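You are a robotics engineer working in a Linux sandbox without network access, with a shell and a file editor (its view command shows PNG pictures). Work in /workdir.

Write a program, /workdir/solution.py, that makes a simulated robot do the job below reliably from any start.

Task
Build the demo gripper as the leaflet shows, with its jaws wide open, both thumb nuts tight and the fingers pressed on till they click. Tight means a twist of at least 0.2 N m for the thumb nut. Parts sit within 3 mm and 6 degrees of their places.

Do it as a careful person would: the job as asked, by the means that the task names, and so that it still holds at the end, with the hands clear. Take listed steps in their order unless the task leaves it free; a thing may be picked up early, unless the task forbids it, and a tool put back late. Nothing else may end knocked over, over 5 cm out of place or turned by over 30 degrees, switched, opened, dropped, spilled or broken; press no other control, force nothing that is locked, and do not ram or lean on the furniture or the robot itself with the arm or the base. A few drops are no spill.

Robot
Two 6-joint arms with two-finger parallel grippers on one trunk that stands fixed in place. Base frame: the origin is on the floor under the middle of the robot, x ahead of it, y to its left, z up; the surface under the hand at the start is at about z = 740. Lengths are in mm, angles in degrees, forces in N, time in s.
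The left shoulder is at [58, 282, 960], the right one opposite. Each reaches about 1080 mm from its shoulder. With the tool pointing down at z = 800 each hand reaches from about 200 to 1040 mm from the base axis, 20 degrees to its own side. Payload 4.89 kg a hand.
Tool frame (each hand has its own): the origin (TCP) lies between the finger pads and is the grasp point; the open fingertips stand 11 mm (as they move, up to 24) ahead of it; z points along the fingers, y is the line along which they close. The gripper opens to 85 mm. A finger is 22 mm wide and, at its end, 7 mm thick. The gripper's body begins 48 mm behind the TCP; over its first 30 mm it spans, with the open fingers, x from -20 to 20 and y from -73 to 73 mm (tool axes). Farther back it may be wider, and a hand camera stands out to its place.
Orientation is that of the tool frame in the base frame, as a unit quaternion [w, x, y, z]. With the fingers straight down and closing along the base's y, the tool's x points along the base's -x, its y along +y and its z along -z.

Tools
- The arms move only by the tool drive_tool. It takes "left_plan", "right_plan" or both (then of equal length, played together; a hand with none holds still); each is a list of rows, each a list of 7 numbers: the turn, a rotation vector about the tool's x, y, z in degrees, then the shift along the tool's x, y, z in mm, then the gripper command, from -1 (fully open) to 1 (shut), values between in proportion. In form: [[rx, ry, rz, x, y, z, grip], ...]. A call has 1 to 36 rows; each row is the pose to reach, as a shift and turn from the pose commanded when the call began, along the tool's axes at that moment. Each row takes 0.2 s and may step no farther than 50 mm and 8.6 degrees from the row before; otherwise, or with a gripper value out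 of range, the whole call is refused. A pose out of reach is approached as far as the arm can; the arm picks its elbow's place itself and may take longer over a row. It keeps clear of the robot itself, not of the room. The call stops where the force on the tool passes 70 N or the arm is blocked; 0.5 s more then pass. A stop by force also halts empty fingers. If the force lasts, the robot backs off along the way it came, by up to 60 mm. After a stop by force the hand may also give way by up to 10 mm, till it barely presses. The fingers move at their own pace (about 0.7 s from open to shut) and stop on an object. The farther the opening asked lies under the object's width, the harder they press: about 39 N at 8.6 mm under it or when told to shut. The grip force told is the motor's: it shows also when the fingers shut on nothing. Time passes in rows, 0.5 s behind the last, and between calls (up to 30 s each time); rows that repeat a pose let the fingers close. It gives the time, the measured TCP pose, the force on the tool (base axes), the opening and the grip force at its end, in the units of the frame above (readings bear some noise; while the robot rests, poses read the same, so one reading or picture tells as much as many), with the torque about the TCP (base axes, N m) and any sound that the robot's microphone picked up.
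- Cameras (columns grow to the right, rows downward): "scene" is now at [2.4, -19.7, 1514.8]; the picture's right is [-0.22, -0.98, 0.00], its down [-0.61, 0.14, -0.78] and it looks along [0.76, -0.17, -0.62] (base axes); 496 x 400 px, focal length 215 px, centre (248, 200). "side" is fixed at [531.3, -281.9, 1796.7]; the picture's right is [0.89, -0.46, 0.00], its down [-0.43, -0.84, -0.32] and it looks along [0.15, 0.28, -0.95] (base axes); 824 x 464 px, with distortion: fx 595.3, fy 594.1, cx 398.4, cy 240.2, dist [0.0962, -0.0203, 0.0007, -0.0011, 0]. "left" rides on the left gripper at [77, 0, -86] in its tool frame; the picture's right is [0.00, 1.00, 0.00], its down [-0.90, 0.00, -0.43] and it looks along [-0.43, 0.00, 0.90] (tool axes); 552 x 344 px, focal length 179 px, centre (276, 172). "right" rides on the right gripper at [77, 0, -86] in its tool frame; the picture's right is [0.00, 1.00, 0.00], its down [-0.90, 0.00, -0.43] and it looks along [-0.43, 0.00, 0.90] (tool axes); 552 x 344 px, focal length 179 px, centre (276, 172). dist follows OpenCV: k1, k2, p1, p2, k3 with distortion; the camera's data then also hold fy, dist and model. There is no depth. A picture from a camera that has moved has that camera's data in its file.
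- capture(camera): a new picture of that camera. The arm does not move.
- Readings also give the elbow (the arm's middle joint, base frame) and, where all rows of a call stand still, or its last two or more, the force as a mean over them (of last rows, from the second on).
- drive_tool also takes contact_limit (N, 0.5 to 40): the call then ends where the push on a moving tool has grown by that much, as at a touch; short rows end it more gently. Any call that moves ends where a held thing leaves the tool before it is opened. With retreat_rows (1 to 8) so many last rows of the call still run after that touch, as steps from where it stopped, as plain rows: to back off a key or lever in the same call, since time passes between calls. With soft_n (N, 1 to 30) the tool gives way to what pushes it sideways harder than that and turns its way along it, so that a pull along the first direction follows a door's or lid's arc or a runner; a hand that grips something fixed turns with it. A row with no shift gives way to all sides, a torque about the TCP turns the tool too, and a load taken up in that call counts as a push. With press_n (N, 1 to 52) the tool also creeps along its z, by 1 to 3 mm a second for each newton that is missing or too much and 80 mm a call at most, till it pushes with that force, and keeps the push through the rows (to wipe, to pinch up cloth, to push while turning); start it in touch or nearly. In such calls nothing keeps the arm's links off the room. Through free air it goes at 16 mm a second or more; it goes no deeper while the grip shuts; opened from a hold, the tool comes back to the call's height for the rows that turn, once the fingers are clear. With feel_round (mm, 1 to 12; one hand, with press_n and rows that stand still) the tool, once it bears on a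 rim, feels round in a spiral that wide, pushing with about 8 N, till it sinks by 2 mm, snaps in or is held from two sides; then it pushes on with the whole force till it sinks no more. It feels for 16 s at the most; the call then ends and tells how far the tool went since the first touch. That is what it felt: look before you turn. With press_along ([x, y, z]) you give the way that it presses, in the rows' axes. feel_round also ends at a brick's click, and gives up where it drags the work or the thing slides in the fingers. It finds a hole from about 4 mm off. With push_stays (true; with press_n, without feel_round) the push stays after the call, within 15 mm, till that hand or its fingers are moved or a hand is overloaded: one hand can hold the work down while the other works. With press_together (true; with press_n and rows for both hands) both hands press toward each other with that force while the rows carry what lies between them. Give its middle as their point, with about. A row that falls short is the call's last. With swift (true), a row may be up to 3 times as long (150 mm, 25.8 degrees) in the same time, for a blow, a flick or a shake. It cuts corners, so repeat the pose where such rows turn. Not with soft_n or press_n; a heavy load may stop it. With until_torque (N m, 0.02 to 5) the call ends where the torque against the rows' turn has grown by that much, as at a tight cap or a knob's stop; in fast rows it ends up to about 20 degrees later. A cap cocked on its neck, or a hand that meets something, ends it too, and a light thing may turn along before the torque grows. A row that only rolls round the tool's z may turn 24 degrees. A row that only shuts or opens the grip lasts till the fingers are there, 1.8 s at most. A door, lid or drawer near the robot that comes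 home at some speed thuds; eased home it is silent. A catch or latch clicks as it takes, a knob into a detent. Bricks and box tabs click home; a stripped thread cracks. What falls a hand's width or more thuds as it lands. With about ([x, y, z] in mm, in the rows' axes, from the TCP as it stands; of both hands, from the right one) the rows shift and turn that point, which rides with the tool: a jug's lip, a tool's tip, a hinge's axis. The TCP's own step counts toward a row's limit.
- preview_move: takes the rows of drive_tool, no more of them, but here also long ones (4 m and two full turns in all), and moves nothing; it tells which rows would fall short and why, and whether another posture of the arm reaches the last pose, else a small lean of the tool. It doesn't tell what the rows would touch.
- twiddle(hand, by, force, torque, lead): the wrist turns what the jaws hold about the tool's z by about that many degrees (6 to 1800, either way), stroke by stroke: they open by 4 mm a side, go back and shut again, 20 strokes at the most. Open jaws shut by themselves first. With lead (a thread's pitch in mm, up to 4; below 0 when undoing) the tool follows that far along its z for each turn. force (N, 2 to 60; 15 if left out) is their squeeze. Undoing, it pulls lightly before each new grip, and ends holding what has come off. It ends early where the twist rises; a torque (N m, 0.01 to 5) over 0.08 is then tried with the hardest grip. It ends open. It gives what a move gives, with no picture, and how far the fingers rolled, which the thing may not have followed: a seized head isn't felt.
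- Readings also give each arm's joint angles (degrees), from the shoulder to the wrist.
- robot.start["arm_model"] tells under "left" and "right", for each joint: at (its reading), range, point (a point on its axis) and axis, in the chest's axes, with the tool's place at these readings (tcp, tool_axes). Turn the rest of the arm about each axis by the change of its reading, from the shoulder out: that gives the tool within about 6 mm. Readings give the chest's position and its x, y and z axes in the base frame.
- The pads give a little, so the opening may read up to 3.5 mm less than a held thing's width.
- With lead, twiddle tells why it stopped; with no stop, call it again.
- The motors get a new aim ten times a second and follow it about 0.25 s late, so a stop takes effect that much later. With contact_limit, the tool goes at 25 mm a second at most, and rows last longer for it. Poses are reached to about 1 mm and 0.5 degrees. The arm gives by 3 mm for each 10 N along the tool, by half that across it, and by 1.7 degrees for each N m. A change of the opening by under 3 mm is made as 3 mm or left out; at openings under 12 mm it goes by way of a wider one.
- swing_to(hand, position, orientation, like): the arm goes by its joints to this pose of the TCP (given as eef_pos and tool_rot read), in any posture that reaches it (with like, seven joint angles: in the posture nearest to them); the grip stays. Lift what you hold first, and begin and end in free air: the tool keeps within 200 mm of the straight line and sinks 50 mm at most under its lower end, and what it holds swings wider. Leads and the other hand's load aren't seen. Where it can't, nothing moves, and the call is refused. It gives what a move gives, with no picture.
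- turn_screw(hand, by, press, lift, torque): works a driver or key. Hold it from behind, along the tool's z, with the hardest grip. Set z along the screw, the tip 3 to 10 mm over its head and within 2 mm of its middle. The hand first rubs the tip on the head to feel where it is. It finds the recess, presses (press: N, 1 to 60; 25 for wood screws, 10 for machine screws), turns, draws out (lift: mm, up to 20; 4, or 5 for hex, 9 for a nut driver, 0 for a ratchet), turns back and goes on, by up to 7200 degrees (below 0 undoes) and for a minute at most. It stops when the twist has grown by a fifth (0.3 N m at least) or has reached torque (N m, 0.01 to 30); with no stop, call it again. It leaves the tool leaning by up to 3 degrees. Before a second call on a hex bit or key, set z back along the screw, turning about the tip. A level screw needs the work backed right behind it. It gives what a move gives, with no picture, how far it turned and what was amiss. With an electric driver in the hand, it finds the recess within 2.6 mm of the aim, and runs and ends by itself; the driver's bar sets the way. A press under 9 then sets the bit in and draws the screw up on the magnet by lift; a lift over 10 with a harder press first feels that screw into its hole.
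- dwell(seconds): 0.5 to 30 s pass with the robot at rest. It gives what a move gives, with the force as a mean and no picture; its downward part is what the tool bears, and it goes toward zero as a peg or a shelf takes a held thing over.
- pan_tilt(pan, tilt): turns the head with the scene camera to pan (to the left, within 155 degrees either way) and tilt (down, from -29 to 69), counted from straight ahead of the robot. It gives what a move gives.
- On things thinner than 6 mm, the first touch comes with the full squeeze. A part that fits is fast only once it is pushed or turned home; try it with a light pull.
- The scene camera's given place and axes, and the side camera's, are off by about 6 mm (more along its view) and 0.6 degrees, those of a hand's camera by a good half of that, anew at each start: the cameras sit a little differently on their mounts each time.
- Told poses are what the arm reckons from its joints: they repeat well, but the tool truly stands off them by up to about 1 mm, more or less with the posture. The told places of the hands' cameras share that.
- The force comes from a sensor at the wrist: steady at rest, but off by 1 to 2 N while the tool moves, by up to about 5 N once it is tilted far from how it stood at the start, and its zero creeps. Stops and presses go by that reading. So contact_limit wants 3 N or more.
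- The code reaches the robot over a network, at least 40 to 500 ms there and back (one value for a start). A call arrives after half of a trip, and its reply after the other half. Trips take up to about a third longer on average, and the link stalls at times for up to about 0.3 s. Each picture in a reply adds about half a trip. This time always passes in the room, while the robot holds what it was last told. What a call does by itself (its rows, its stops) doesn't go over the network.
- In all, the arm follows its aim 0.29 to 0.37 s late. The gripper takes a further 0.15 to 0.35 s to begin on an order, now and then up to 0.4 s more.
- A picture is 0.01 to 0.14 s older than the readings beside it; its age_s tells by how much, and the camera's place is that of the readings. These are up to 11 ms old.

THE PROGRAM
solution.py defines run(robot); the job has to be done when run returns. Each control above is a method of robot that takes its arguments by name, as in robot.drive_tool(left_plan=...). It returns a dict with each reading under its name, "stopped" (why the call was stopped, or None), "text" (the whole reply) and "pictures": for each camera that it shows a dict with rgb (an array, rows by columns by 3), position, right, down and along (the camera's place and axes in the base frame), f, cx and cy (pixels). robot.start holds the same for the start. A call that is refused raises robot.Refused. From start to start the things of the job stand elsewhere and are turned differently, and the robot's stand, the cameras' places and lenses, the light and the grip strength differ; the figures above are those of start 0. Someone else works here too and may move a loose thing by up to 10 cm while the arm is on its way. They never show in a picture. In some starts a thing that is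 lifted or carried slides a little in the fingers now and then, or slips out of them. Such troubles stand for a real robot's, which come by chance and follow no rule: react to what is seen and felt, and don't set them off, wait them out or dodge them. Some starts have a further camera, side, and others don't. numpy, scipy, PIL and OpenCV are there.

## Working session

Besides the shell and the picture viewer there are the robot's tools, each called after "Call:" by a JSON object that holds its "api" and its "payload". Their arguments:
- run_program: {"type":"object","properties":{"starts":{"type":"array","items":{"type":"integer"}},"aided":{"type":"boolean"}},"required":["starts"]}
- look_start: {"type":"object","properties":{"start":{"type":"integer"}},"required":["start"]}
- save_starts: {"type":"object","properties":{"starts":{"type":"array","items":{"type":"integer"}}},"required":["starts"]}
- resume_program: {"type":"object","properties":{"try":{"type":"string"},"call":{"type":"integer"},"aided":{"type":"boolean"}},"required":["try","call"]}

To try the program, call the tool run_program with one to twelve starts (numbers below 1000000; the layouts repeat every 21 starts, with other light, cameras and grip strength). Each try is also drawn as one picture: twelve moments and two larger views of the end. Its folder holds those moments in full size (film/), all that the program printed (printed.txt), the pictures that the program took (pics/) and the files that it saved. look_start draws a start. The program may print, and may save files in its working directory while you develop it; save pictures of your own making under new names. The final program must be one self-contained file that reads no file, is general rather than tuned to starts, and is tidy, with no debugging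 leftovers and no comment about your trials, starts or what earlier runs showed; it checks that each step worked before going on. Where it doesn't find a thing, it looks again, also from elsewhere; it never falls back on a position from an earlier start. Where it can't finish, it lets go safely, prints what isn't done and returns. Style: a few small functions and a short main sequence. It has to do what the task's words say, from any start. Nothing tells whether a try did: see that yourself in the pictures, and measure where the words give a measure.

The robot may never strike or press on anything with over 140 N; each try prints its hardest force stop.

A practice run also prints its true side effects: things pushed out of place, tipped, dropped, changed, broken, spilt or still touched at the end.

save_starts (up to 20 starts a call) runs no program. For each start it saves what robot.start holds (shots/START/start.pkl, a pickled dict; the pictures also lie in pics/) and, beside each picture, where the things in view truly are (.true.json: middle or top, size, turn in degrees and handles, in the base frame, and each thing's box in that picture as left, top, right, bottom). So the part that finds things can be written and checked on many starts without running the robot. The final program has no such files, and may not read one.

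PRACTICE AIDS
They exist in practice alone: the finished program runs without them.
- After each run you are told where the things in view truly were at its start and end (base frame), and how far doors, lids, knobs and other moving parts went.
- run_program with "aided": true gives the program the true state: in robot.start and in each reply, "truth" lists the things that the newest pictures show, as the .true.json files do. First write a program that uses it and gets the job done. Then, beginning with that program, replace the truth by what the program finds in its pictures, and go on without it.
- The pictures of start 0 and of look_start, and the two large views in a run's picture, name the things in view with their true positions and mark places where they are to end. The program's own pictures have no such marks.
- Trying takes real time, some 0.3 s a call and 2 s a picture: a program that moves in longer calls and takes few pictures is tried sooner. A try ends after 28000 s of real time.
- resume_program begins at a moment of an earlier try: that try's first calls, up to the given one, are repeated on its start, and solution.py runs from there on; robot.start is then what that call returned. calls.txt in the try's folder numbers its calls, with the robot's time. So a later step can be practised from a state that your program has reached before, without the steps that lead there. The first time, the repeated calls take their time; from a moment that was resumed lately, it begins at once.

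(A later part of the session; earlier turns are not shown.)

```bash
cd /workdir && wc -l src/*.py && cat src/a_geo.py src/d_hand.py
```

```text
  254 src/a_geo.py
  160 src/b_vis.py
  252 src/c_find.py
  124 src/d_hand.py
  387 src/e_bench.py
  449 src/f_job.py
    2 src/x_bush.py
   16 src/x_touch.py
   17 src/y_drop.py
  121 src/z_dev.py
 1782 total
"""Builds the demo gripper: bush, pinion, two racks, cover, two thumb nuts, two fingers.

Every part has a small solid model whose edges are fitted to the pictures of the
hand cameras. Poses are 4x4 matrices; lengths are in mm and angles in degrees.
"""
from collections import namedtuple
from copy import copy
from functools import cached_property, lru_cache
from itertools import product

import cv2
import numpy as np
from scipy.ndimage import gaussian_filter, maximum_filter1d
from scipy.spatial import ConvexHull, KDTree
from scipy.spatial.transform import Rotation

TABLE = 740.0
inv = np.linalg.inv


# ---------------------------------------------------------------- geometry

def unit(v):
    v = np.asarray(v, float)
    return v / np.maximum(np.linalg.norm(v, axis=-1, keepdims=True), 1e-12)


def wrap(angle, period=360.0):
    return (angle + period / 2) % period - period / 2


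def nudge(d):
    """The pose given by a shift d[:3] and a rotation vector d[3:]."""
    T = np.eye(4)
    T[:3, :3] = cv2.Rodrigues(np.radians(np.asarray(d[3:], float)))[0]
    T[:3, 3] = d[:3]
    return T


def pose(at=(0, 0, 0), yaw=0.0, pitch=0.0, roll=0.0):
    return nudge([*at, 0, 0, yaw]) @ nudge([0, 0, 0, 0, pitch, 0]) @ nudge([0, 0, 0, roll, 0, 0])


def shift(x=0.0, y=0.0, z=0.0):
    T = np.eye(4)
    T[:3, 3] = x, y, z
    return T


def up(T, by):
    return shift(z=by) @ T


def turn_of(T):
    return Rotation.from_matrix(T[:3, :3]).as_rotvec(degrees=True)


def yaw_of(T):
    return np.degrees(np.arctan2(T[..., 1, 0] - T[..., 0, 1], T[..., 0, 0] + T[..., 1, 1]))


def tilt_of(T):
    return np.degrees(np.arccos(np.clip(T[..., 2, 2], -1, 1)))


def apply(T, points):
    return np.asarray(points, float) @ T[:3, :3].T + T[:3, 3]


def apart(A, B):
    """Distance of two poses along the table."""
    return np.linalg.norm(A[:2, 3] - B[:2, 3])


DOWN = pose(pitch=180)
MOUNT = pose((76.7, 0, -86.3), yaw=90, roll=-25.5)


class Prism:
    """A convex solid, or the rim of a hole, between two outlines.

    edges names what is looked for in pictures: the lower rim, the upper rim, the sides.
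    """

    def __init__(self, low, z0, z1, high=None, edges='lus', hole=False, frame=np.eye(4)):
        self.recipe, self.frame, n = (low, z0, z1, high, edges, hole), frame, len(low)
        a = apply(frame, np.c_[low, np.full(n, z0)])
        b = apply(frame, np.c_[low if high is None else high, np.full(n, z1)])
        a2, b2 = np.roll(a, -1, 0), np.roll(b, -1, 0)
        sides, flat = unit(np.cross(b2 - a, b - a2)), np.zeros((n, 3))
        self.normals = np.vstack([sides, -frame[:3, 2], frame[:3, 2]])
        self.offsets = (self.normals * np.vstack([a, a[0], b[0]])).sum(1)
        self.corners, self.hole = np.vstack([a, b]), hole
        rims = {'l': (a, a2, flat, flat), 'u': (b, b2, flat, flat),
                's': (a, b, sides, np.roll(sides, 1, 0)) if n > 12 else (a, b, flat, flat)}
        self.edges = [rims[k] for k in edges]

    def moved(self, T):
        return Prism(*self.recipe, T @ self.frame)

    def holds(self, points):
        return (points @ self.normals.T < self.offsets).all(-1)

    def hides(self, points, eye):
        h0 = points @ self.normals.T - self.offsets + 0.12
        h1 = eye @ self.normals.T - self.offsets + 0.12
        t = h0 / np.where(h0 == h1, 1e-9, h0 - h1)
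        enter = np.where(h0 > 0, np.where(h1 > 0, 2, t), 0).max(1)
        return enter < np.where((h0 <= 0) & (h1 > 0), t, 1).min(1)


def box(x0, x1, y0, y1, z0, z1, **options):
    return Prism([(x0, y0), (x1, y0), (x1, y1), (x0, y1)], z0, z1, **options)


def disc(r, z0, z1, y=0.0, **options):
    a = np.radians(np.arange(7.5, 360, 15))
    return Prism(np.c_[r * np.cos(a), y + r * np.sin(a)], z0, z1, **options)


class Shape:
    """A union of prisms, with sample points along its edges."""

    def __init__(self, prisms, step=1.5):
        self.prisms, self.solids = prisms, [p for p in prisms if not p.hole]
        self.corners = np.vstack([p.corners for p in self.solids])
        self.middle = (self.corners.min(0) + self.corners.max(0)) / 2
        self.radius = np.linalg.norm(self.corners - self.middle, axis=1).max()
        samples = [self.sample(p, *rim, step) for p in prisms for rim in p.edges]
        if samples:
            self.points, self.along, self.face1, self.face2 = map(np.vstack, zip(*samples))

    def sample(self, prism, a, b, face1, face2, step):
        """Points along the edges a-b, without those on seams or inside the union."""
        count = np.maximum(1, np.round(np.linalg.norm(b - a, axis=1) / step)).astype(int)
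        k = np.repeat(np.arange(len(a)), count)
        t = np.concatenate([(np.arange(c) + 0.5) / c for c in count])
        points, along = a[k] + (b - a)[k] * t[:, None], unit(b - a)[k]
        u = unit(np.cross(along, (0.31, 0.53, 0.79)))
        angle = np.radians(np.arange(0, 360, 10))[:, None, None]
        ring = points + 0.2 * (np.cos(angle) * u + np.sin(angle) * np.cross(along, u))
        full = np.any([s.holds(ring) for s in self.solids], 0).mean(0)
        keep = prism.hole | (full < prism.holds(ring).mean(0) + 0.02) | ((abs(full - 0.5) > 0.04) & (full < 0.9))
        return points[keep], along[keep], face1[k][keep], face2[k][keep]

    def hides(self, points, eye):
        hidden = np.zeros(len(points), bool)
        rays = unit(points - eye)
        near = np.linalg.norm(np.cross(rays, self.middle - eye), axis=1) < self.radius
        if near.any():
            hidden[near] = np.any([s.hides(points[near], eye) for s in self.solids], 0)
        return hidden

    def filling(self, step):
        """The points of a grid that lie within the shape."""
        low, high = self.corners.min(0), self.corners.max(0)
        grid = np.mgrid[tuple(slice(a + step / 2, b, step) for a, b in zip(low, high))].reshape(3, -1).T
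        return grid[np.any([s.holds(grid) for s in self.solids], 0)]

    @cached_property
    def cloud(self):
        return np.vstack([self.points, self.corners, self.filling(5)])

    def gap(self, T, points):
        """The least distance from the shape at T to any of these points; below zero, one is within it."""
        local = apply(inv(T), points)
        return min((s.normals @ local.T - s.offsets[:, None]).max(0).min(initial=99) for s in self.solids)

    def lowest(self, T):
        return (T[..., 2, :3] @ self.corners.T).min(-1) + T[..., 2, 3]

    def seen_from(self, eye):
        to = eye - self.points
        i = np.flatnonzero((self.face1 * to).sum(1) * (self.face2 * to).sum(1) <= 0)
        return i[~self.hides(self.points[i], eye)]


# ---------------------------------------------------------------- the parts

def body_shape():
    prisms = [box(-75, 75, -50, 50, 0, 8), box(-63.6, 63.6, -28.7, 28.7, 18, 45),
              box(-18.4, 18.4, -14.5, 14.5, 45, 47, edges='u'), disc(3, 47, 58.3)]
    for half in pose(), pose(yaw=180):
        prisms += [box(-63.6, 63.6, 23.3, 28.7, 45, 50.1, frame=half),
                   box(58.6, 63.6, -23.3, 23.3, 45, 59.5, frame=half),
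                   box(-9.6, 9.6, 29.1, 44.5, 27, 59.7, frame=half),
                   disc(2.95, 59.7, 78.2, 37.1, frame=half)]
    return Shape(prisms, 2)


def bush_shape():
    return Shape([disc(9, 0, 1.8, edges='u'), disc(5.95, 1.8, 11.2),
                  disc(3.2, 0, 12, edges='lu', hole=True), disc(8.8, 0, 0.1, edges='l', hole=True)])


def pinion_shape():
    tooth = [(9.4, -1.6), (14, -0.55), (14, 0.55), (9.4, 1.6)]
    return Shape([disc(9.8, 0, 9.6, edges='u'), disc(6.25, 0, 9.6, edges='u', hole=True)]
                 + [Prism(tooth, 0, 9.2, edges='u', frame=pose(yaw=30 * i)) for i in range(12)])


def rack_shape():
    post = np.array([(-6, -6), (6, -6), (6, 3), (3, 6), (-6, 6)])
    tooth = [(-2.4, -14.5), (2.4, -14.5), (0.73, -10), (-0.73, -10)]
    return Shape([box(-8.85, 59.05, -22.75, -14.5, 0, 14.9), box(-8.85, 8.9, -14.5, 8.85, 0, 14.9),
                  Prism(post, 14.9, 35.3, edges='ls'), Prism(post, 35.3, 37, post * 0.82, edges='lu')]
                 + [Prism(tooth, 0, 14.9, edges='u', frame=shift(14.45 + 2 * np.pi * i)) for i in range(7)])


def cover_shape():
    prisms = [box(-64, 64, -28.9, 28.9, 0, 4.8), disc(11, 4.8, 19.8)]
    for half in pose(), pose(yaw=180):
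        prisms += [box(-9.85, 9.85, 28.9, 45, 0, 4.8, frame=half),
                   box(22, 56.25, -6.75, 6.75, 0, 4.8, edges='lu', hole=True, frame=half),
                   disc(3.4, 0, 4.8, 37.1, edges='u', hole=True, frame=half)]
    return Shape(prisms, 2)


def nut_shape():
    return Shape([disc(12.5, 5, 15), disc(7, 0, 5, edges=''), disc(3.45, 0, 15, edges='lu', hole=True)])


def finger_shape():
    def outline(x0, x1, y, c=1.55):
        return [(x0 + c, -y), (x1 - c, -y), (x1, c - y), (x1, y - c), (x1 - c, y), (x0 + c, y), (x0, y - c), (x0, c - y)]
    foot = outline(-11, 11, 11)
    return Shape([Prism(foot, 0, 24, edges='ls'), Prism(foot, 24, 62, outline(2, 11.1, 9)),
                  box(10, 13.9, -7.7, 7.7, 34.4, 60.4)])


def fingertip(width):
    """How far the robot's fingertips stand ahead of the TCP at this opening."""
    return 11 + 0.97 * (np.sqrt(57 ** 2 - (width / 2 - 5.4) ** 2) - 43.2)


def jaws_shape(width, edges=''):
    """The robot's own finger pads and the links behind them, in the tool frame."""
    tip, y = fingertip(width), width / 2 + 0.4
    pad = [(-10.8, tip - 37.3), (10.8, tip - 37.3), (10.8, tip - 3.4), (7.4, tip), (-7.4, tip), (-10.8, tip - 3.4)]
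    prisms = []
    for half in pose(), pose(yaw=180):
        prisms += [Prism(pad, y, y + 6.6, edges=edges, frame=half @ pose(roll=90)),
                   box(-8, 8, y + 6.7, y + 13, tip - 37, tip - 2, edges='', frame=half),
                   box(-20, 20, y + 1, 75, -90, tip - 52, edges='', frame=half),
                   box(-14, 14, y + 6.7, y + 36, tip - 52, tip - 36, edges='', frame=half)]
    return Shape(prisms + [box(-20, 20, -75, 75, -90, -48, edges='')])


@lru_cache(None)
def hand_shape(width):
    """The jaws, square at their ends, with all that stands behind them: the gripper's base, the wrist and the camera."""
    ends = [box(-11, 11, width / 2 + 0.4, width / 2 + 7, 0, fingertip(width), edges='', frame=pose(yaw=a)) for a in (0, 180)]
    return Shape(jaws_shape(width).prisms + ends + [box(-45, 45, -73, 73, -190, -80, edges=''),
                                                    box(45, 100, -24, 24, -130, -78, edges='')])


# ---------------------------------------------------------------- the hands

class Setback(Exception):
    """A step went wrong; a fresh look and another try may mend it."""


class Hand:
    """One arm with its gripper and camera. Goals are tool poses in the base frame.

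    load is the part that it holds, posed in the tool frame, and job the move that it was taken for.
    """

    def __init__(self, robot, side):
        self.robot, self.side, self.sign = robot, side, 1 if side == 'left' else -1
        self.root = np.array([60, 420 * self.sign, 960])
        self.park = pose((520, 560 * self.sign, 1000)) @ DOWN
        self.mount, self.bias, self.offset, self.grip = MOUNT, np.zeros(3), np.zeros(3), -1.0
        self.load, self.job, self.held_width, self.heard = None, None, 0, ''
        self.read(robot.start)

    def read(self, reply):
        w, x, y, z = reply[self.side + '_tool_rot']
        self.told = reply[self.side + '_eef_pos'] + self.bias
        self.tool = shift(*self.told + self.offset)
        self.tool[:3, :3] = Rotation.from_quat([x, y, z, w]).as_matrix()
        self.width, self.torque = reply[self.side + '_grip_width'], reply[self.side + '_torque'][2]
        self.heard += str(reply.get('heard', ''))
        return reply['stopped']

    def look(self):
        view = View(self.robot.capture(camera=self.side)['pictures'][self.side], self)
        self.offset = 0.7 * self.offset + 0.3 * (view.tool[:3, 3] - self.told)
        self.tool = view.tool
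        return view

    def wrist(self, T):
        """The arm's heading, its first wrist joint's place and the second one's axis for a tool pose (or a stack)."""
        axis = T[..., :3, 2]
        w = T[..., :3, 3] - 242 * axis - self.root
        heading = np.arctan2(w[..., 1], w[..., 0]) + self.sign * np.arcsin(134 / np.hypot(w[..., 0], w[..., 1]))
        across = np.stack([-np.sin(heading), np.cos(heading), 0 * heading], -1)
        outward = unit(np.cross(axis, across))
        return np.degrees(heading), self.root + w - 100 * outward + 134 * self.sign * across, outward

    def slack(self, T):
        """How much more the arm could stretch at a tool pose; below zero it is out of reach."""
        return 817 - np.linalg.norm(self.wrist(T)[1] - self.root, axis=-1)

    def twist(self, T):
        """The angle of the last joint at a tool pose."""
        outward = self.wrist(T)[2]
        return np.degrees(np.arctan2(-(T[..., :3, 1] * outward).sum(-1), -(T[..., :3, 0] * outward).sum(-1)))

    def between(self, A, B, step):
        """Poses from A to B that wind the wrist the way it can go, slower at both ends."""
        yaws = [self.wrist(T)[0] + self.twist(T) for T in (A, B)]
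        lean = turn_of(inv(pose(yaw=-yaws[0]) @ A) @ pose(yaw=-yaws[1]) @ B)
        way = B[:3, 3] - A[:3, 3]
        size = max(np.linalg.norm(way) / step, (abs(yaws[1] - yaws[0]) + np.linalg.norm(lean)) / 8)
        pace = np.ones(max(1, int(np.ceil(size))))
        if size > 1.5 and step > 5:
            pace = np.r_[0.4, pace, 0.5, 0.15]
        poses = []
        for t in np.cumsum(pace) / pace.sum():
            T = pose(yaw=t * (yaws[1] - yaws[0])) @ A @ nudge([0, 0, 0, *t * lean])
            T[:3, 3] = A[:3, 3] + t * way
            poses.append(T)
        return poses

    def drive(self, poses, start=None, **options):
        back = inv(self.tool if start is None else start)
        rows = [[*map(float, turn_of(back @ T)), *map(float, (back @ T)[:3, 3]), float(self.grip)] for T in poses]
        return self.read(self.robot.drive_tool(**{self.side + '_plan': rows}, **options))

    def move(self, *goals, step=40, **options):
        """Goes through the goals in straight lines. Returns why it was stopped, or None."""
        poses = [T for A, B in zip((self.tool, *goals), goals) for T in self.between(A, B, step)]
        start = self.tool
        while poses:
            wide = [np.linalg.norm(turn_of(inv(start) @ T)) > 160 for T in poses[:36]] + [True]
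            chunk, poses = poses[:wide.index(True)], poses[wide.index(True):]
            if stopped := self.drive(chunk, start, **options):
                return stopped
            start = chunk[-1]
        return None

    def aim_jaws(self, width):
        """Sets the opening that the jaws take during the next move."""
        self.grip = float(np.clip(1 - width / 42.5, -1, 1))

    def open(self, width):
        self.aim_jaws(width)
        self.drive([self.tool])

    def shut(self, width=0):
        self.aim_jaws(width)
        self.drive([self.tool] * 2)

    def lookout(self, point, turn=0):
        """A pose from which to look down at a point, leaning back as far as the reach asks for."""
        heading = self.wrist(shift(*point) @ DOWN)[0]
        poses = [pose(point, heading, -lean) @ pose(yaw=turn) @ DOWN @ shift(z=-115) for lean in range(0, 50, 10)]
        return next((T for T in poses if min(self.slack(T), self.slack(up(T, 50))) > 10), poses[-1])

    def refit_load(self, view):
        """Follows the held part if it has sunk or swung between the pads, and screens it in the view.

        Returns whether it is still held much as it was taken. One picture cannot tell
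        how far off a small part is, so that is only free to sink and swing.
        """
        load, pinch = self.load, view.tool @ shift(z=fingertip(self.width) - 5)
        T = view.tool @ load.pose
        starts = [up(pinch @ pose(pitch=swing) @ inv(pinch) @ T, -sunk)
                  for sunk in range(0, int(load.shape.radius), 3) for swing in (0, -9, 9)]
        spread = [0, 0, 2, 0, 3, 0] if load.kind.round else [1, 0.3, 2, 0.3, 4, 1]
        found, score = best_fit([view], load.shape, starts, spread, pivot=pinch)
        if score > match([view], load.shape, T) + 0.12:
            load.pose = inv(view.tool) @ found
        view.screens.append((load.shape, view.tool @ load.pose))
        slide = self.job.grasp @ load.pose
        return (score > 0.3 and abs(self.width - self.held_width) < 1.5
                and tilt_of(slide) < 12 and np.linalg.norm(slide[:3, 3]) < 10)
```

```bash
cd /workdir && cat src/e_bench.py
```

```text
# ---------------------------------------------------------------- what is known about the table

class Bench:
    """The loose parts, the body with what is built on it (posed in its frame), and the outline of the mat.

    shaken holds the kinds of which a part may have fallen over, and dropped the kind of a
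    part that may lie on the body. The album holds views of the body in good order, and
    inward tells how far from its outer end the next rack or finger has to go on.
    """

    def __init__(self):
        self.loose, self.built, self.body = [], [], None
        self.shaken, self.dropped, self.album, self.inward = set(), None, [], 0.0
        self.mat = np.zeros((0, 2), np.float32)

    @property
    def things(self):
        return self.loose + [self.body] if self.body else self.loose

    @property
    def ceiling(self):
        return max([TABLE + 80] + [thing.cloud[:, 2].max() for thing in self.things]) + 12

    def of(self, kind):
        return [thing for thing in self.things if thing.kind is kind]

    def lacks(self, kind):
        """How many parts of a kind are neither built in nor known to be on the table."""
        return kind.count - len(self.of(kind) + self.fitted(kind))

    def fitted(self, kind):
        return [part for part in self.built if part.kind is kind]

    def vacant(self, kind, seat):
        """Which of a seat and the one opposite have no part of this kind in them."""
        return [T for T in (seat, pose(yaw=180) @ seat) if all(apart(T, part.pose) > 10 for part in self.fitted(kind))]

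    def build(self, parts):
        self.built = parts
        self.body.shape = self.assembly()
        self.loose = [thing for thing in self.loose if len(self.fitted(thing.kind)) < thing.kind.count]

    def cloud(self, without=None):
        return np.vstack([np.zeros((0, 3))] + [thing.cloud for thing in self.things if thing is not without])

    def screens(self, part):
        return [(thing.shape, thing.pose) for thing in self.things if thing is not part]

    def with_moved(self, old, new):
        """The bench as it would be after a move."""
        other = copy(self)
        other.loose = [new if thing is old else thing for thing in self.loose]
        return other

    def models(self):
        """The parts still to be built in: upright, or in every rest if one of their kind may have fallen."""
        left = [kind for kind in KINDS[1:] if len(self.fitted(kind)) < kind.count]
        return [Thing(kind, T) for kind in left for T in (kind.rests if kind in self.shaken else [np.eye(4)])]

    def assembly(self, without=None):
        parts = [Thing(BODY, np.eye(4))] + [part for part in self.built if part is not without]
        return Shape([prism.moved(part.pose) for part in parts for prism in part.shape.prisms], 2)

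    def note(self, view, stray=None):
        """Takes in what a picture shows, beside a part known to lie on the body. Returns the loose parts in it."""
        colours = Colours(view)
        floor = colours.floor[grow(colours.mat, -3)].astype(np.float32)
        floor = floor[np.linalg.norm(floor - view.camera[:2, 3], axis=1) < 1.3 * (view.camera[2, 3] - TABLE)]
        if len(floor):
            self.mat = cv2.convexHull(np.vstack([self.mat, floor]))[:, 0]
        if stray:
            colours.take(stray)
        else:
            self.note_body(colours)
        if self.body:
            colours.take(self.body)
        self.loose = [thing for thing in self.loose if colours.bare(thing) < 0.5]
        seen = find(colours, self.models())
        for thing in seen:
            rivals = [old for old in self.loose if thing.clashes(old) or old.clashes(thing)]
            if all(thing.quality > 0.7 * old.quality for old in rivals):
                self.loose = [old for old in self.loose if old not in rivals] + [thing]
        return seen

    def note_body(self, colours):
        """Checks the body where it was, and searches the picture for it if it is not there."""
        body, view = self.body, colours.view
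        if body and view.share_seen(body.shape, body.pose) > 0.6 and colours.is_near(body.middle):
            self.refit_body(view)
            body.quality *= (1 - colours.bare(body)) ** 2
        if not body or body.quality < 0.5:
            model = Thing(BODY, pose(yaw=yaw_of(body.pose) - 90), 0, body.shape) if body else Thing(BODY, np.eye(4))
            for thing in find(colours, [model]):
                if not self.body or thing.quality > self.body.quality:
                    self.body = thing

    def refit_body(self, *views):
        """Corrects the body's pose by pictures. Returns whether it is seen where it was."""
        body, options = self.body, dict(spread=self.body.spread(3, 2), reaches=(6, 4, 2.5, 1.5, 1.5))
        T, body.quality = fit(views, body.shape, body.pose, **options)
        if body.quality < 0.5:
            starts = [body.pose @ pose((x, y, 0), yaw) for yaw in (0, -7, 7)
                      for x, y in ((0, 0), (-6, 0), (6, 0), (0, -6), (0, 6))]
            T, body.quality = best_fit(views, body.shape, starts, **options)
        if body.quality > 0.43:
            body.pose = T
        return body.quality > 0.43

    def measure(self, views, part, spread, offsets):
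        """Where a built-in part is seen (body's frame) and how well; the search begins at these offsets from its pose."""
        B = self.body.pose
        T, score = best_fit(views, part.shape, [B @ part.pose @ offset for offset in offsets], spread,
                            screens=[(self.assembly(without=part), B)], pivot=B @ part.pose)
        return inv(B) @ T, score

    def keep_album(self, views):
        """Keeps views of the body to compare later ones with, and reads from them how its gears stand."""
        self.album = [(view, inv(self.body.pose) @ view.tool) for view in views]
        gear = next((part for part in self.built[::-1] if part.kind in (PINION, RACK, FINGER)), None)
        if gear and gear.kind is PINION:
            gear.pose, _ = self.measure(views, gear, [0, 0, 0, 0, 0, 4], [pose(yaw=a) for a in (0, -10, 10)])
            turn = wrap(yaw_of(gear.pose), 30)
            self.inward = max(0, PINION_RADIUS * np.radians(turn + 30 * (turn < -4.5)))
        elif gear:
            T, _ = self.measure(views, gear, [3, 0, 0, 0, 0, 0], [shift(x) for x in range(0, 24, 3)])
            self.inward = max(0, (inv(gear.pose) @ T)[0, 3])

    def margin(self, points):
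        """How far within the mat each of these points is."""
        edges = ConvexHull(self.mat).equations
        return -(points[..., :2] @ edges[:, :2].T + edges[:, 2]).max(-1)

    def free_spots(self, part, hands, keep_off):
        """Places on the mat for a part, best first: near it, far from other things and well within a hand's reach."""
        spots = np.mgrid[500:1100:20, -700:700:20].reshape(2, -1).T
        others = KDTree(np.vstack([self.cloud(without=part)[:, :2], *keep_off]))
        room = np.minimum(others.query(spots)[0], self.margin(spots)) - part.shape.radius
        above = np.array([pose((*spot, TABLE + 150)) @ DOWN for spot in spots])
        slack = np.max([hand.slack(above) for hand in hands], 0)
        cost = np.linalg.norm(spots - part.middle[:2], axis=1) - 2 * np.minimum(slack, 90) - 3 * np.minimum(room, 55)
        return [spots[i] for i in np.argsort(cost) if room[i] > 20 and slack[i] > 20]


# ---------------------------------------------------------------- finding a part that has fallen on the body

def changes(view, old, camera):
    """How much each pixel that is not bare mat differs (0 to 1) from an older view, taken from this camera pose."""
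    colours = Colours(view)
    level = view.on_level(np.dstack(np.indices(colours.mat.shape)[::-1]), TABLE + 52)
    warped = View.sample(old.rgb, old.pixels(apply(inv(camera), level)))
    new, was = (np.log(cv2.GaussianBlur(rgb, (0, 0), 0.8) + 15) for rgb in (view.rgb, warped))
    was += np.median(new - was, (0, 1))
    excess = np.maximum(new - cv2.dilate(was, None), cv2.erode(was, None) - new).max(2)
    return np.clip(excess / 0.15, 0, 1) * (colours.clear & ~colours.mat)


class Stray:
    """The search for a part on or against the body, by what has changed since the album's pictures.

    The views keep only their new edges. worth tells, for each cell of a grid in the
    body's frame, how likely something new fills it; it is negative where the body is.
    """

    def __init__(self, bench, views, kind):
        self.body, self.views, self.kind = bench.body, [copy(view) for view in views], kind
        self.grid = np.moveaxis(np.mgrid[-180:180:2.5, -160:160:2.5, -10:180:2.5], 0, -1)
        self.worth = np.zeros(self.grid.shape[:3])
        for view, (old, tool) in zip(self.views, bench.album):
            changed = changes(view, old, self.body.pose @ tool @ old.hand.mount)
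            uv = view.pixels(apply(inv(view.camera) @ self.body.pose, self.grid))
            self.worth += View.sample(changed, uv.reshape(len(uv), -1, 2)).reshape(uv.shape[:3]) / len(views)
            view.slopes = [slope * cv2.dilate(changed, None, iterations=2)[..., None] for slope in view.slopes]
        self.worth = np.where(self.grid[..., 2] < 0, -0.5, self.worth ** 2)
        self.worth[self.cells(self.body.shape.filling(1.5) - (0, 0, 2))] = -0.5
        filling = kind.shape.filling(kind.shape.radius / 9)
        for hole in set(kind.shape.prisms) - set(kind.shape.solids):
            filling = filling[~hole.holds(filling)]
        self.filling = filling[::1 + len(filling) // 130]

    def cells(self, points):
        index = np.clip(np.round((points - self.grid[0, 0, 0]) / 2.5), 0, np.array(self.worth.shape) - 1)
        return tuple(np.moveaxis(index.astype(int), -1, 0))

    def fill(self, points):
        return self.worth[self.cells(points)].mean(-1)

    def rough_poses(self):
        """The poses, of many that are turned every way, in which the part fills the likeliest lump best."""
        radius, poses = self.kind.shape.radius, []
        near = (abs(self.grid[..., :2]) < np.add((75, 50), 0.7 * radius)).all(-1)
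        lump = self.grid.reshape(-1, 3)[np.argmax(gaussian_filter(self.worth.clip(0), radius / 7.5) * near)]
        spots = lump + np.mgrid[-4:5, -4:5, -6:7:2].reshape(3, -1).T * max(1.5, radius / 11)
        for turn in Rotation.random(300 if self.kind.round else 2000, 0).as_rotvec(degrees=True):
            T = nudge([0, 0, 0, *turn]) @ shift(*-self.filling.mean(0))
            if self.kind is not PINION or tilt_of(T) < 95:
                fills = self.fill(spots[:, None] + apply(T, self.filling))
                poses.append((fills.max(), self.body.pose @ shift(*spots[fills.argmax()]) @ T))
        poses = [T for fill, T in sorted(poses, key=lambda found: -found[0])[:150] if fill > 0.15]
        return poses + [up(T, -self.fall(T)) for T in poses if self.fall(T) > 4]

    def fall(self, T):
        """How far the part would sink from a pose till it bears on the body or the table."""
        points = apply(inv(self.body.pose) @ T, self.kind.shape.cloud)
        within = self.worth[self.cells(points - np.arange(-3, 27)[:, None, None] * (0, 0, 1))] < 0
        return max(0, np.argmax([*(within & ~within[0]).any(1), True]) - 5)

    def refined(self, T, screens=()):
        """The part fitted from a pose, and the evidence for it."""
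        shape = self.kind.shape
        T, score = fit(self.views, shape, T, [3, 3, 4, 8, 8, 8], (5, 3, 2, 1.5), screens)
        fill = max(0, self.fill(apply(inv(self.body.pose) @ T, self.filling)))
        quality = score * fill ** 0.5 / (1 + (self.fall(T) / 8) ** 2)
        edges = sum(len(view.outline(shape, inv(view.camera) @ T, screens)[0]) for view in self.views)
        return Thing(self.kind, T, quality), quality * edges ** 0.3

    def search(self):
        """The part where it lies, or None. The best fits are jolted and fitted again a few times."""
        found, random = [self.refined(T) for T in self.rough_poses()], np.random.default_rng(0)
        for count in 16, 8, 4:
            starts = []
            for thing, _ in sorted(found, key=lambda option: -option[1])[:count]:
                middle = shift(*thing.middle)
                jolts = random.normal(size=(64 // count, 6)) * (2.5, 2.5, 3, 8, 8, 8)
                starts += [thing.pose] + [middle @ nudge(jolt) @ inv(middle) @ thing.pose for jolt in jolts]
            found = [self.refined(T, [(self.body.shape, self.body.pose)]) for T in starts]
        best, _ = max(found, key=lambda option: option[1], default=(None, 0))
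        return best if best and best.quality > 0.25 and best.shape.gap(best.pose, self.body.cloud) < 10 else None


# ---------------------------------------------------------------- planning

Move = namedtuple('Move', 'hand part grasp width play target final', defaults=[False])
PICK_PLAY, RELEASE_PLAY = 14, 8


def stoop(T, width):
    """The cost of leaning the tool as in T (a stack of poses); infinite where the hand would meet the table."""
    lowest = np.minimum(hand_shape(width).lowest(T), hand_shape(width + PICK_PLAY).lowest(T))
    lean = 180 - tilt_of(T)
    return np.where((lowest > TABLE + 1.2) & (lean < 70) & (abs(T[..., 2, 1]) < 0.45), (lean / 12) ** 2, np.inf)


def strain(hand, T):
    """The cost for the arm of the tool poses T; infinite where it could not take them or lift from there."""
    high = T.copy()
    high[..., 2, 3] = TABLE + 165
    slack, twist = np.minimum(hand.slack(T), hand.slack(high)), abs(hand.twist(T))
    possible = (slack > 8) & (twist < 160) & (hand.wrist(T)[1][..., 2] > TABLE + 80)
    return np.where(possible, twist / 60 + 100 / (abs(slack) + 10), np.inf)


def has_room(hand, T, widths, cloud, margin=1.5):
    """Whether the hand, opened to each of these widths, and the forearm keep off the points of a cloud."""
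    joint = hand.wrist(T)[1]
    arm = [apply(T, (0, 0, -242)), *(joint + d * unit(hand.root - joint) for d in (0, 60, 120, 180, 240))]
    near = cloud[cloud[:, 2] > min(hand_shape(width).lowest(T) for width in widths) - 2 * margin]
    near = near[np.linalg.norm(near - T[:3, 3], axis=1) < 220]
    return (all(hand_shape(width).gap(T, near) > margin for width in widths)
            and all(np.linalg.norm(cloud - point, axis=1).min(initial=99) > 68 + margin for point in arm))


def carrying_path(hand, goal, cloud):
    """Poses that take the held part to a goal, each only as high as it takes to pass well over everything."""
    load, width, poses = hand.load, hand.job.width, []
    for T in [hand.tool, *hand.between(hand.tool, goal, 25)]:
        T = up(T, max(0, TABLE + 12 - min(hand_shape(width).lowest(T), load.shape.lowest(T @ load.pose))))
        while load.shape.gap(T @ load.pose, cloud) < 12 or not has_room(hand, T, [width], cloud, 10):
            T = up(T, 4)
        poses.append(T)
    heights = maximum_filter1d([T[2, 3] for T in poses], 5)
    return [up(T, z - T[2, 3]) for T, z in zip(poses, heights)]


def plan(bench, hands, part, targets, straight=False, play=PICK_PLAY, margin=1.5):
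    """The easiest move of a part to one of the targets, which all have the same side up; None if there is none.

    The jaws come down opened by play beyond the part, and keep the margin from other things.
    """
    options, cloud = [], bench.cloud(without=part)
    if part is bench.body:
        cloud = np.vstack([cloud, part.cloud[part.cloud[:, 2] > TABLE + 66]])
    for hand, (width, G, costs) in product(hands if len(targets) else [], part.kind.grasps[:3 if straight else None]):
        keep = tilt_of(G) > (179 if straight else -1)
        G, costs = G[keep], costs[keep]
        costs = costs + stoop(part.pose @ G, width) + stoop(targets[0] @ G, width) + strain(hand, part.pose @ G)
        for i in np.argsort(costs)[:min(np.isfinite(costs).sum(), 150 if play == PICK_PLAY else 1000)]:
            placing = strain(hand, targets @ G[i])
            options.append((costs[i] + placing.min(), hand, G[i], width, placing))
    for cost, hand, grasp, width, placing in sorted(options, key=lambda option: option[0]):
        if np.isfinite(cost) and has_room(hand, part.pose @ grasp, (width, width + play), cloud, margin):
            for i in np.argsort(placing)[:min(np.isfinite(placing).sum(), 24)]:
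                if has_room(hand, targets[i] @ grasp, (width, width + RELEASE_PLAY), cloud):
                    return Move(hand, part, grasp, width, play, targets[i])
    return None


def reaches_body(hand, B, spare=10):
    """Whether the hand reaches all seats of a body at B with the tool upright."""
    return all(hand.slack(B @ shift(x, y, 175) @ DOWN) > spare for x, y in ((-49, 0), (49, 0), (0, -37), (0, 37)))


def places(bench, hands, part, rest=None, keep_off=()):
    """Poses for a part on the best free spots, in the given rest or else as it lies now."""
    rests = part.kind.rests if rest is None else [rest]
    rest = min((T @ S for T in rests for S in part.kind.symmetries), key=lambda T: tilt_of(T @ inv(part.pose)))
    centred = shift(*-apply(rest, part.shape.middle)[:2]) @ rest
    builders = [hand for hand in hands if reaches_body(hand, bench.body.pose)] or hands
    return np.array([pose((*spot, TABLE), yaw) @ centred
                     for spot in bench.free_spots(part, builders, keep_off)[:8] for yaw in range(0, 360, 20)])


def plan_progress(bench, hands, part, seat):
    """The move to the seat, or for a fallen part the move that turns it towards upright."""
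    kind, turns = part.kind, part.kind.turns_needed(part.pose)
    if not turns:
        move = plan(bench, hands, part, bench.body.pose @ seat @ kind.symmetries, straight=True)
        return move and move._replace(final=True)
    rests = [rest for rest in kind.rests if kind.turns_needed(rest) < turns] + [kind.perch]
    return next(filter(None, (plan(bench, hands, part, places(bench, hands, part, rest)) for rest in rests)), None)


def plan_relay(bench, hands, part, seat):
    """A move that lays the part down somewhere else, so turned that the work on it can go on."""
    kind = part.kind
    rests = [rest for rest in kind.rests if kind.turns_needed(rest) == kind.turns_needed(part.pose)]
    for rest in sorted(rests, key=lambda rest: kind.turn_between(rest, part.pose)):
        targets = places(bench, hands, part, rest)
        while move := plan(bench, hands, part, targets):
            moved = Thing(kind, move.target)
            if plan_progress(bench.with_moved(part, moved), hands, moved, seat):
                return move
            targets = targets[abs(wrap(yaw_of(targets @ inv(move.target)))) > 30]
    return None


def plan_slide(bench, hands, away_from=()):
    """The shortest slide of the body to within a hand's reach and away from some parts; first, what clears its path."""
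    body, best = bench.body, (np.inf,)
    foot = apply(body.pose, [(x, y, 0) for x in np.linspace(-75, 75, 16) for y in np.linspace(-50, 50, 11)])[:, :2]

    def clearances(area):
        return np.array([KDTree(area).query(part.cloud[::10, :2])[0].clip(5, 18).mean() for part in bench.loose])

    now = clearances(foot)
    for way in sorted(product(range(-260, 261, 10), repeat=2), key=np.linalg.norm):
        target, length = shift(*way) @ body.pose, np.linalg.norm(way)
        if (length < best[0] and all(apart(target, part.pose) > 190 for part in away_from)
                and bench.margin(foot + way).min() > 0 and any(reaches_body(hand, target, 25) for hand in hands)):
            path = np.vstack([foot + t * np.array(way) for t in np.linspace(0, 1, 8)])
            blockers = [part for part, loss in zip(bench.loose, now - clearances(path)) if loss > 0.1]
            best = min(best, (length + 200 * len(blockers), target, path, blockers), key=lambda option: option[0])
    if np.isinf(best[0]):
        return None
    _, target, path, blockers = best
    if blockers:
        return plan(bench, hands, blockers[0], places(bench, hands, blockers[0], keep_off=[path]))
    return plan(bench, hands, body, target[None])


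def plan_clearing(bench, hands, part):
    """A move that takes the nearest neighbour away from a part that cannot be got at."""
    def distance(thing):
        return np.linalg.norm(thing.cloud[:, :2] - part.middle[:2], axis=1).min()

    around = part.middle[:2] + 25 * np.mgrid[-3:4, -3:4].reshape(2, -1).T
    moves = (plan_slide(bench, hands, [part]) if thing is bench.body else
             plan(bench, hands, thing, places(bench, hands, thing, keep_off=[around]))
             for thing in sorted(bench.things, key=distance) if thing is not part and distance(thing) < 110)
    return next((move for move in moves if move and apart(move.part.pose, move.target) > 15), None)


def plan_rescue(bench, hands, part):
    """A move that takes a fallen part off the body and lays it on the mat, upright if that can be done."""
    rests = [*sorted(part.kind.rests, key=part.kind.turns_needed), part.kind.lying(-part.pose[2, :3])]
    moves = (plan(bench, hands, part, places(bench, hands, part, rest), play=play, margin=margin)
             for play, margin in ((PICK_PLAY, 1.5), (8, 1.5), (8, 0), (5, -0.5)) for rest in rests)
    move = next(filter(None, moves), None)
    return move if move or part.shape.lowest(part.pose) > TABLE + 4 else plan_clearing(bench, hands, part)


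def next_move(bench, hands, part, seat):
    """The next move on a part's way to its seat, or None."""
    if not any(reaches_body(hand, bench.body.pose) for hand in hands):
        return plan_slide(bench, hands)
    return plan_progress(bench, hands, part, seat) or plan_relay(bench, hands, part, seat) or plan_clearing(bench, hands, part)
```

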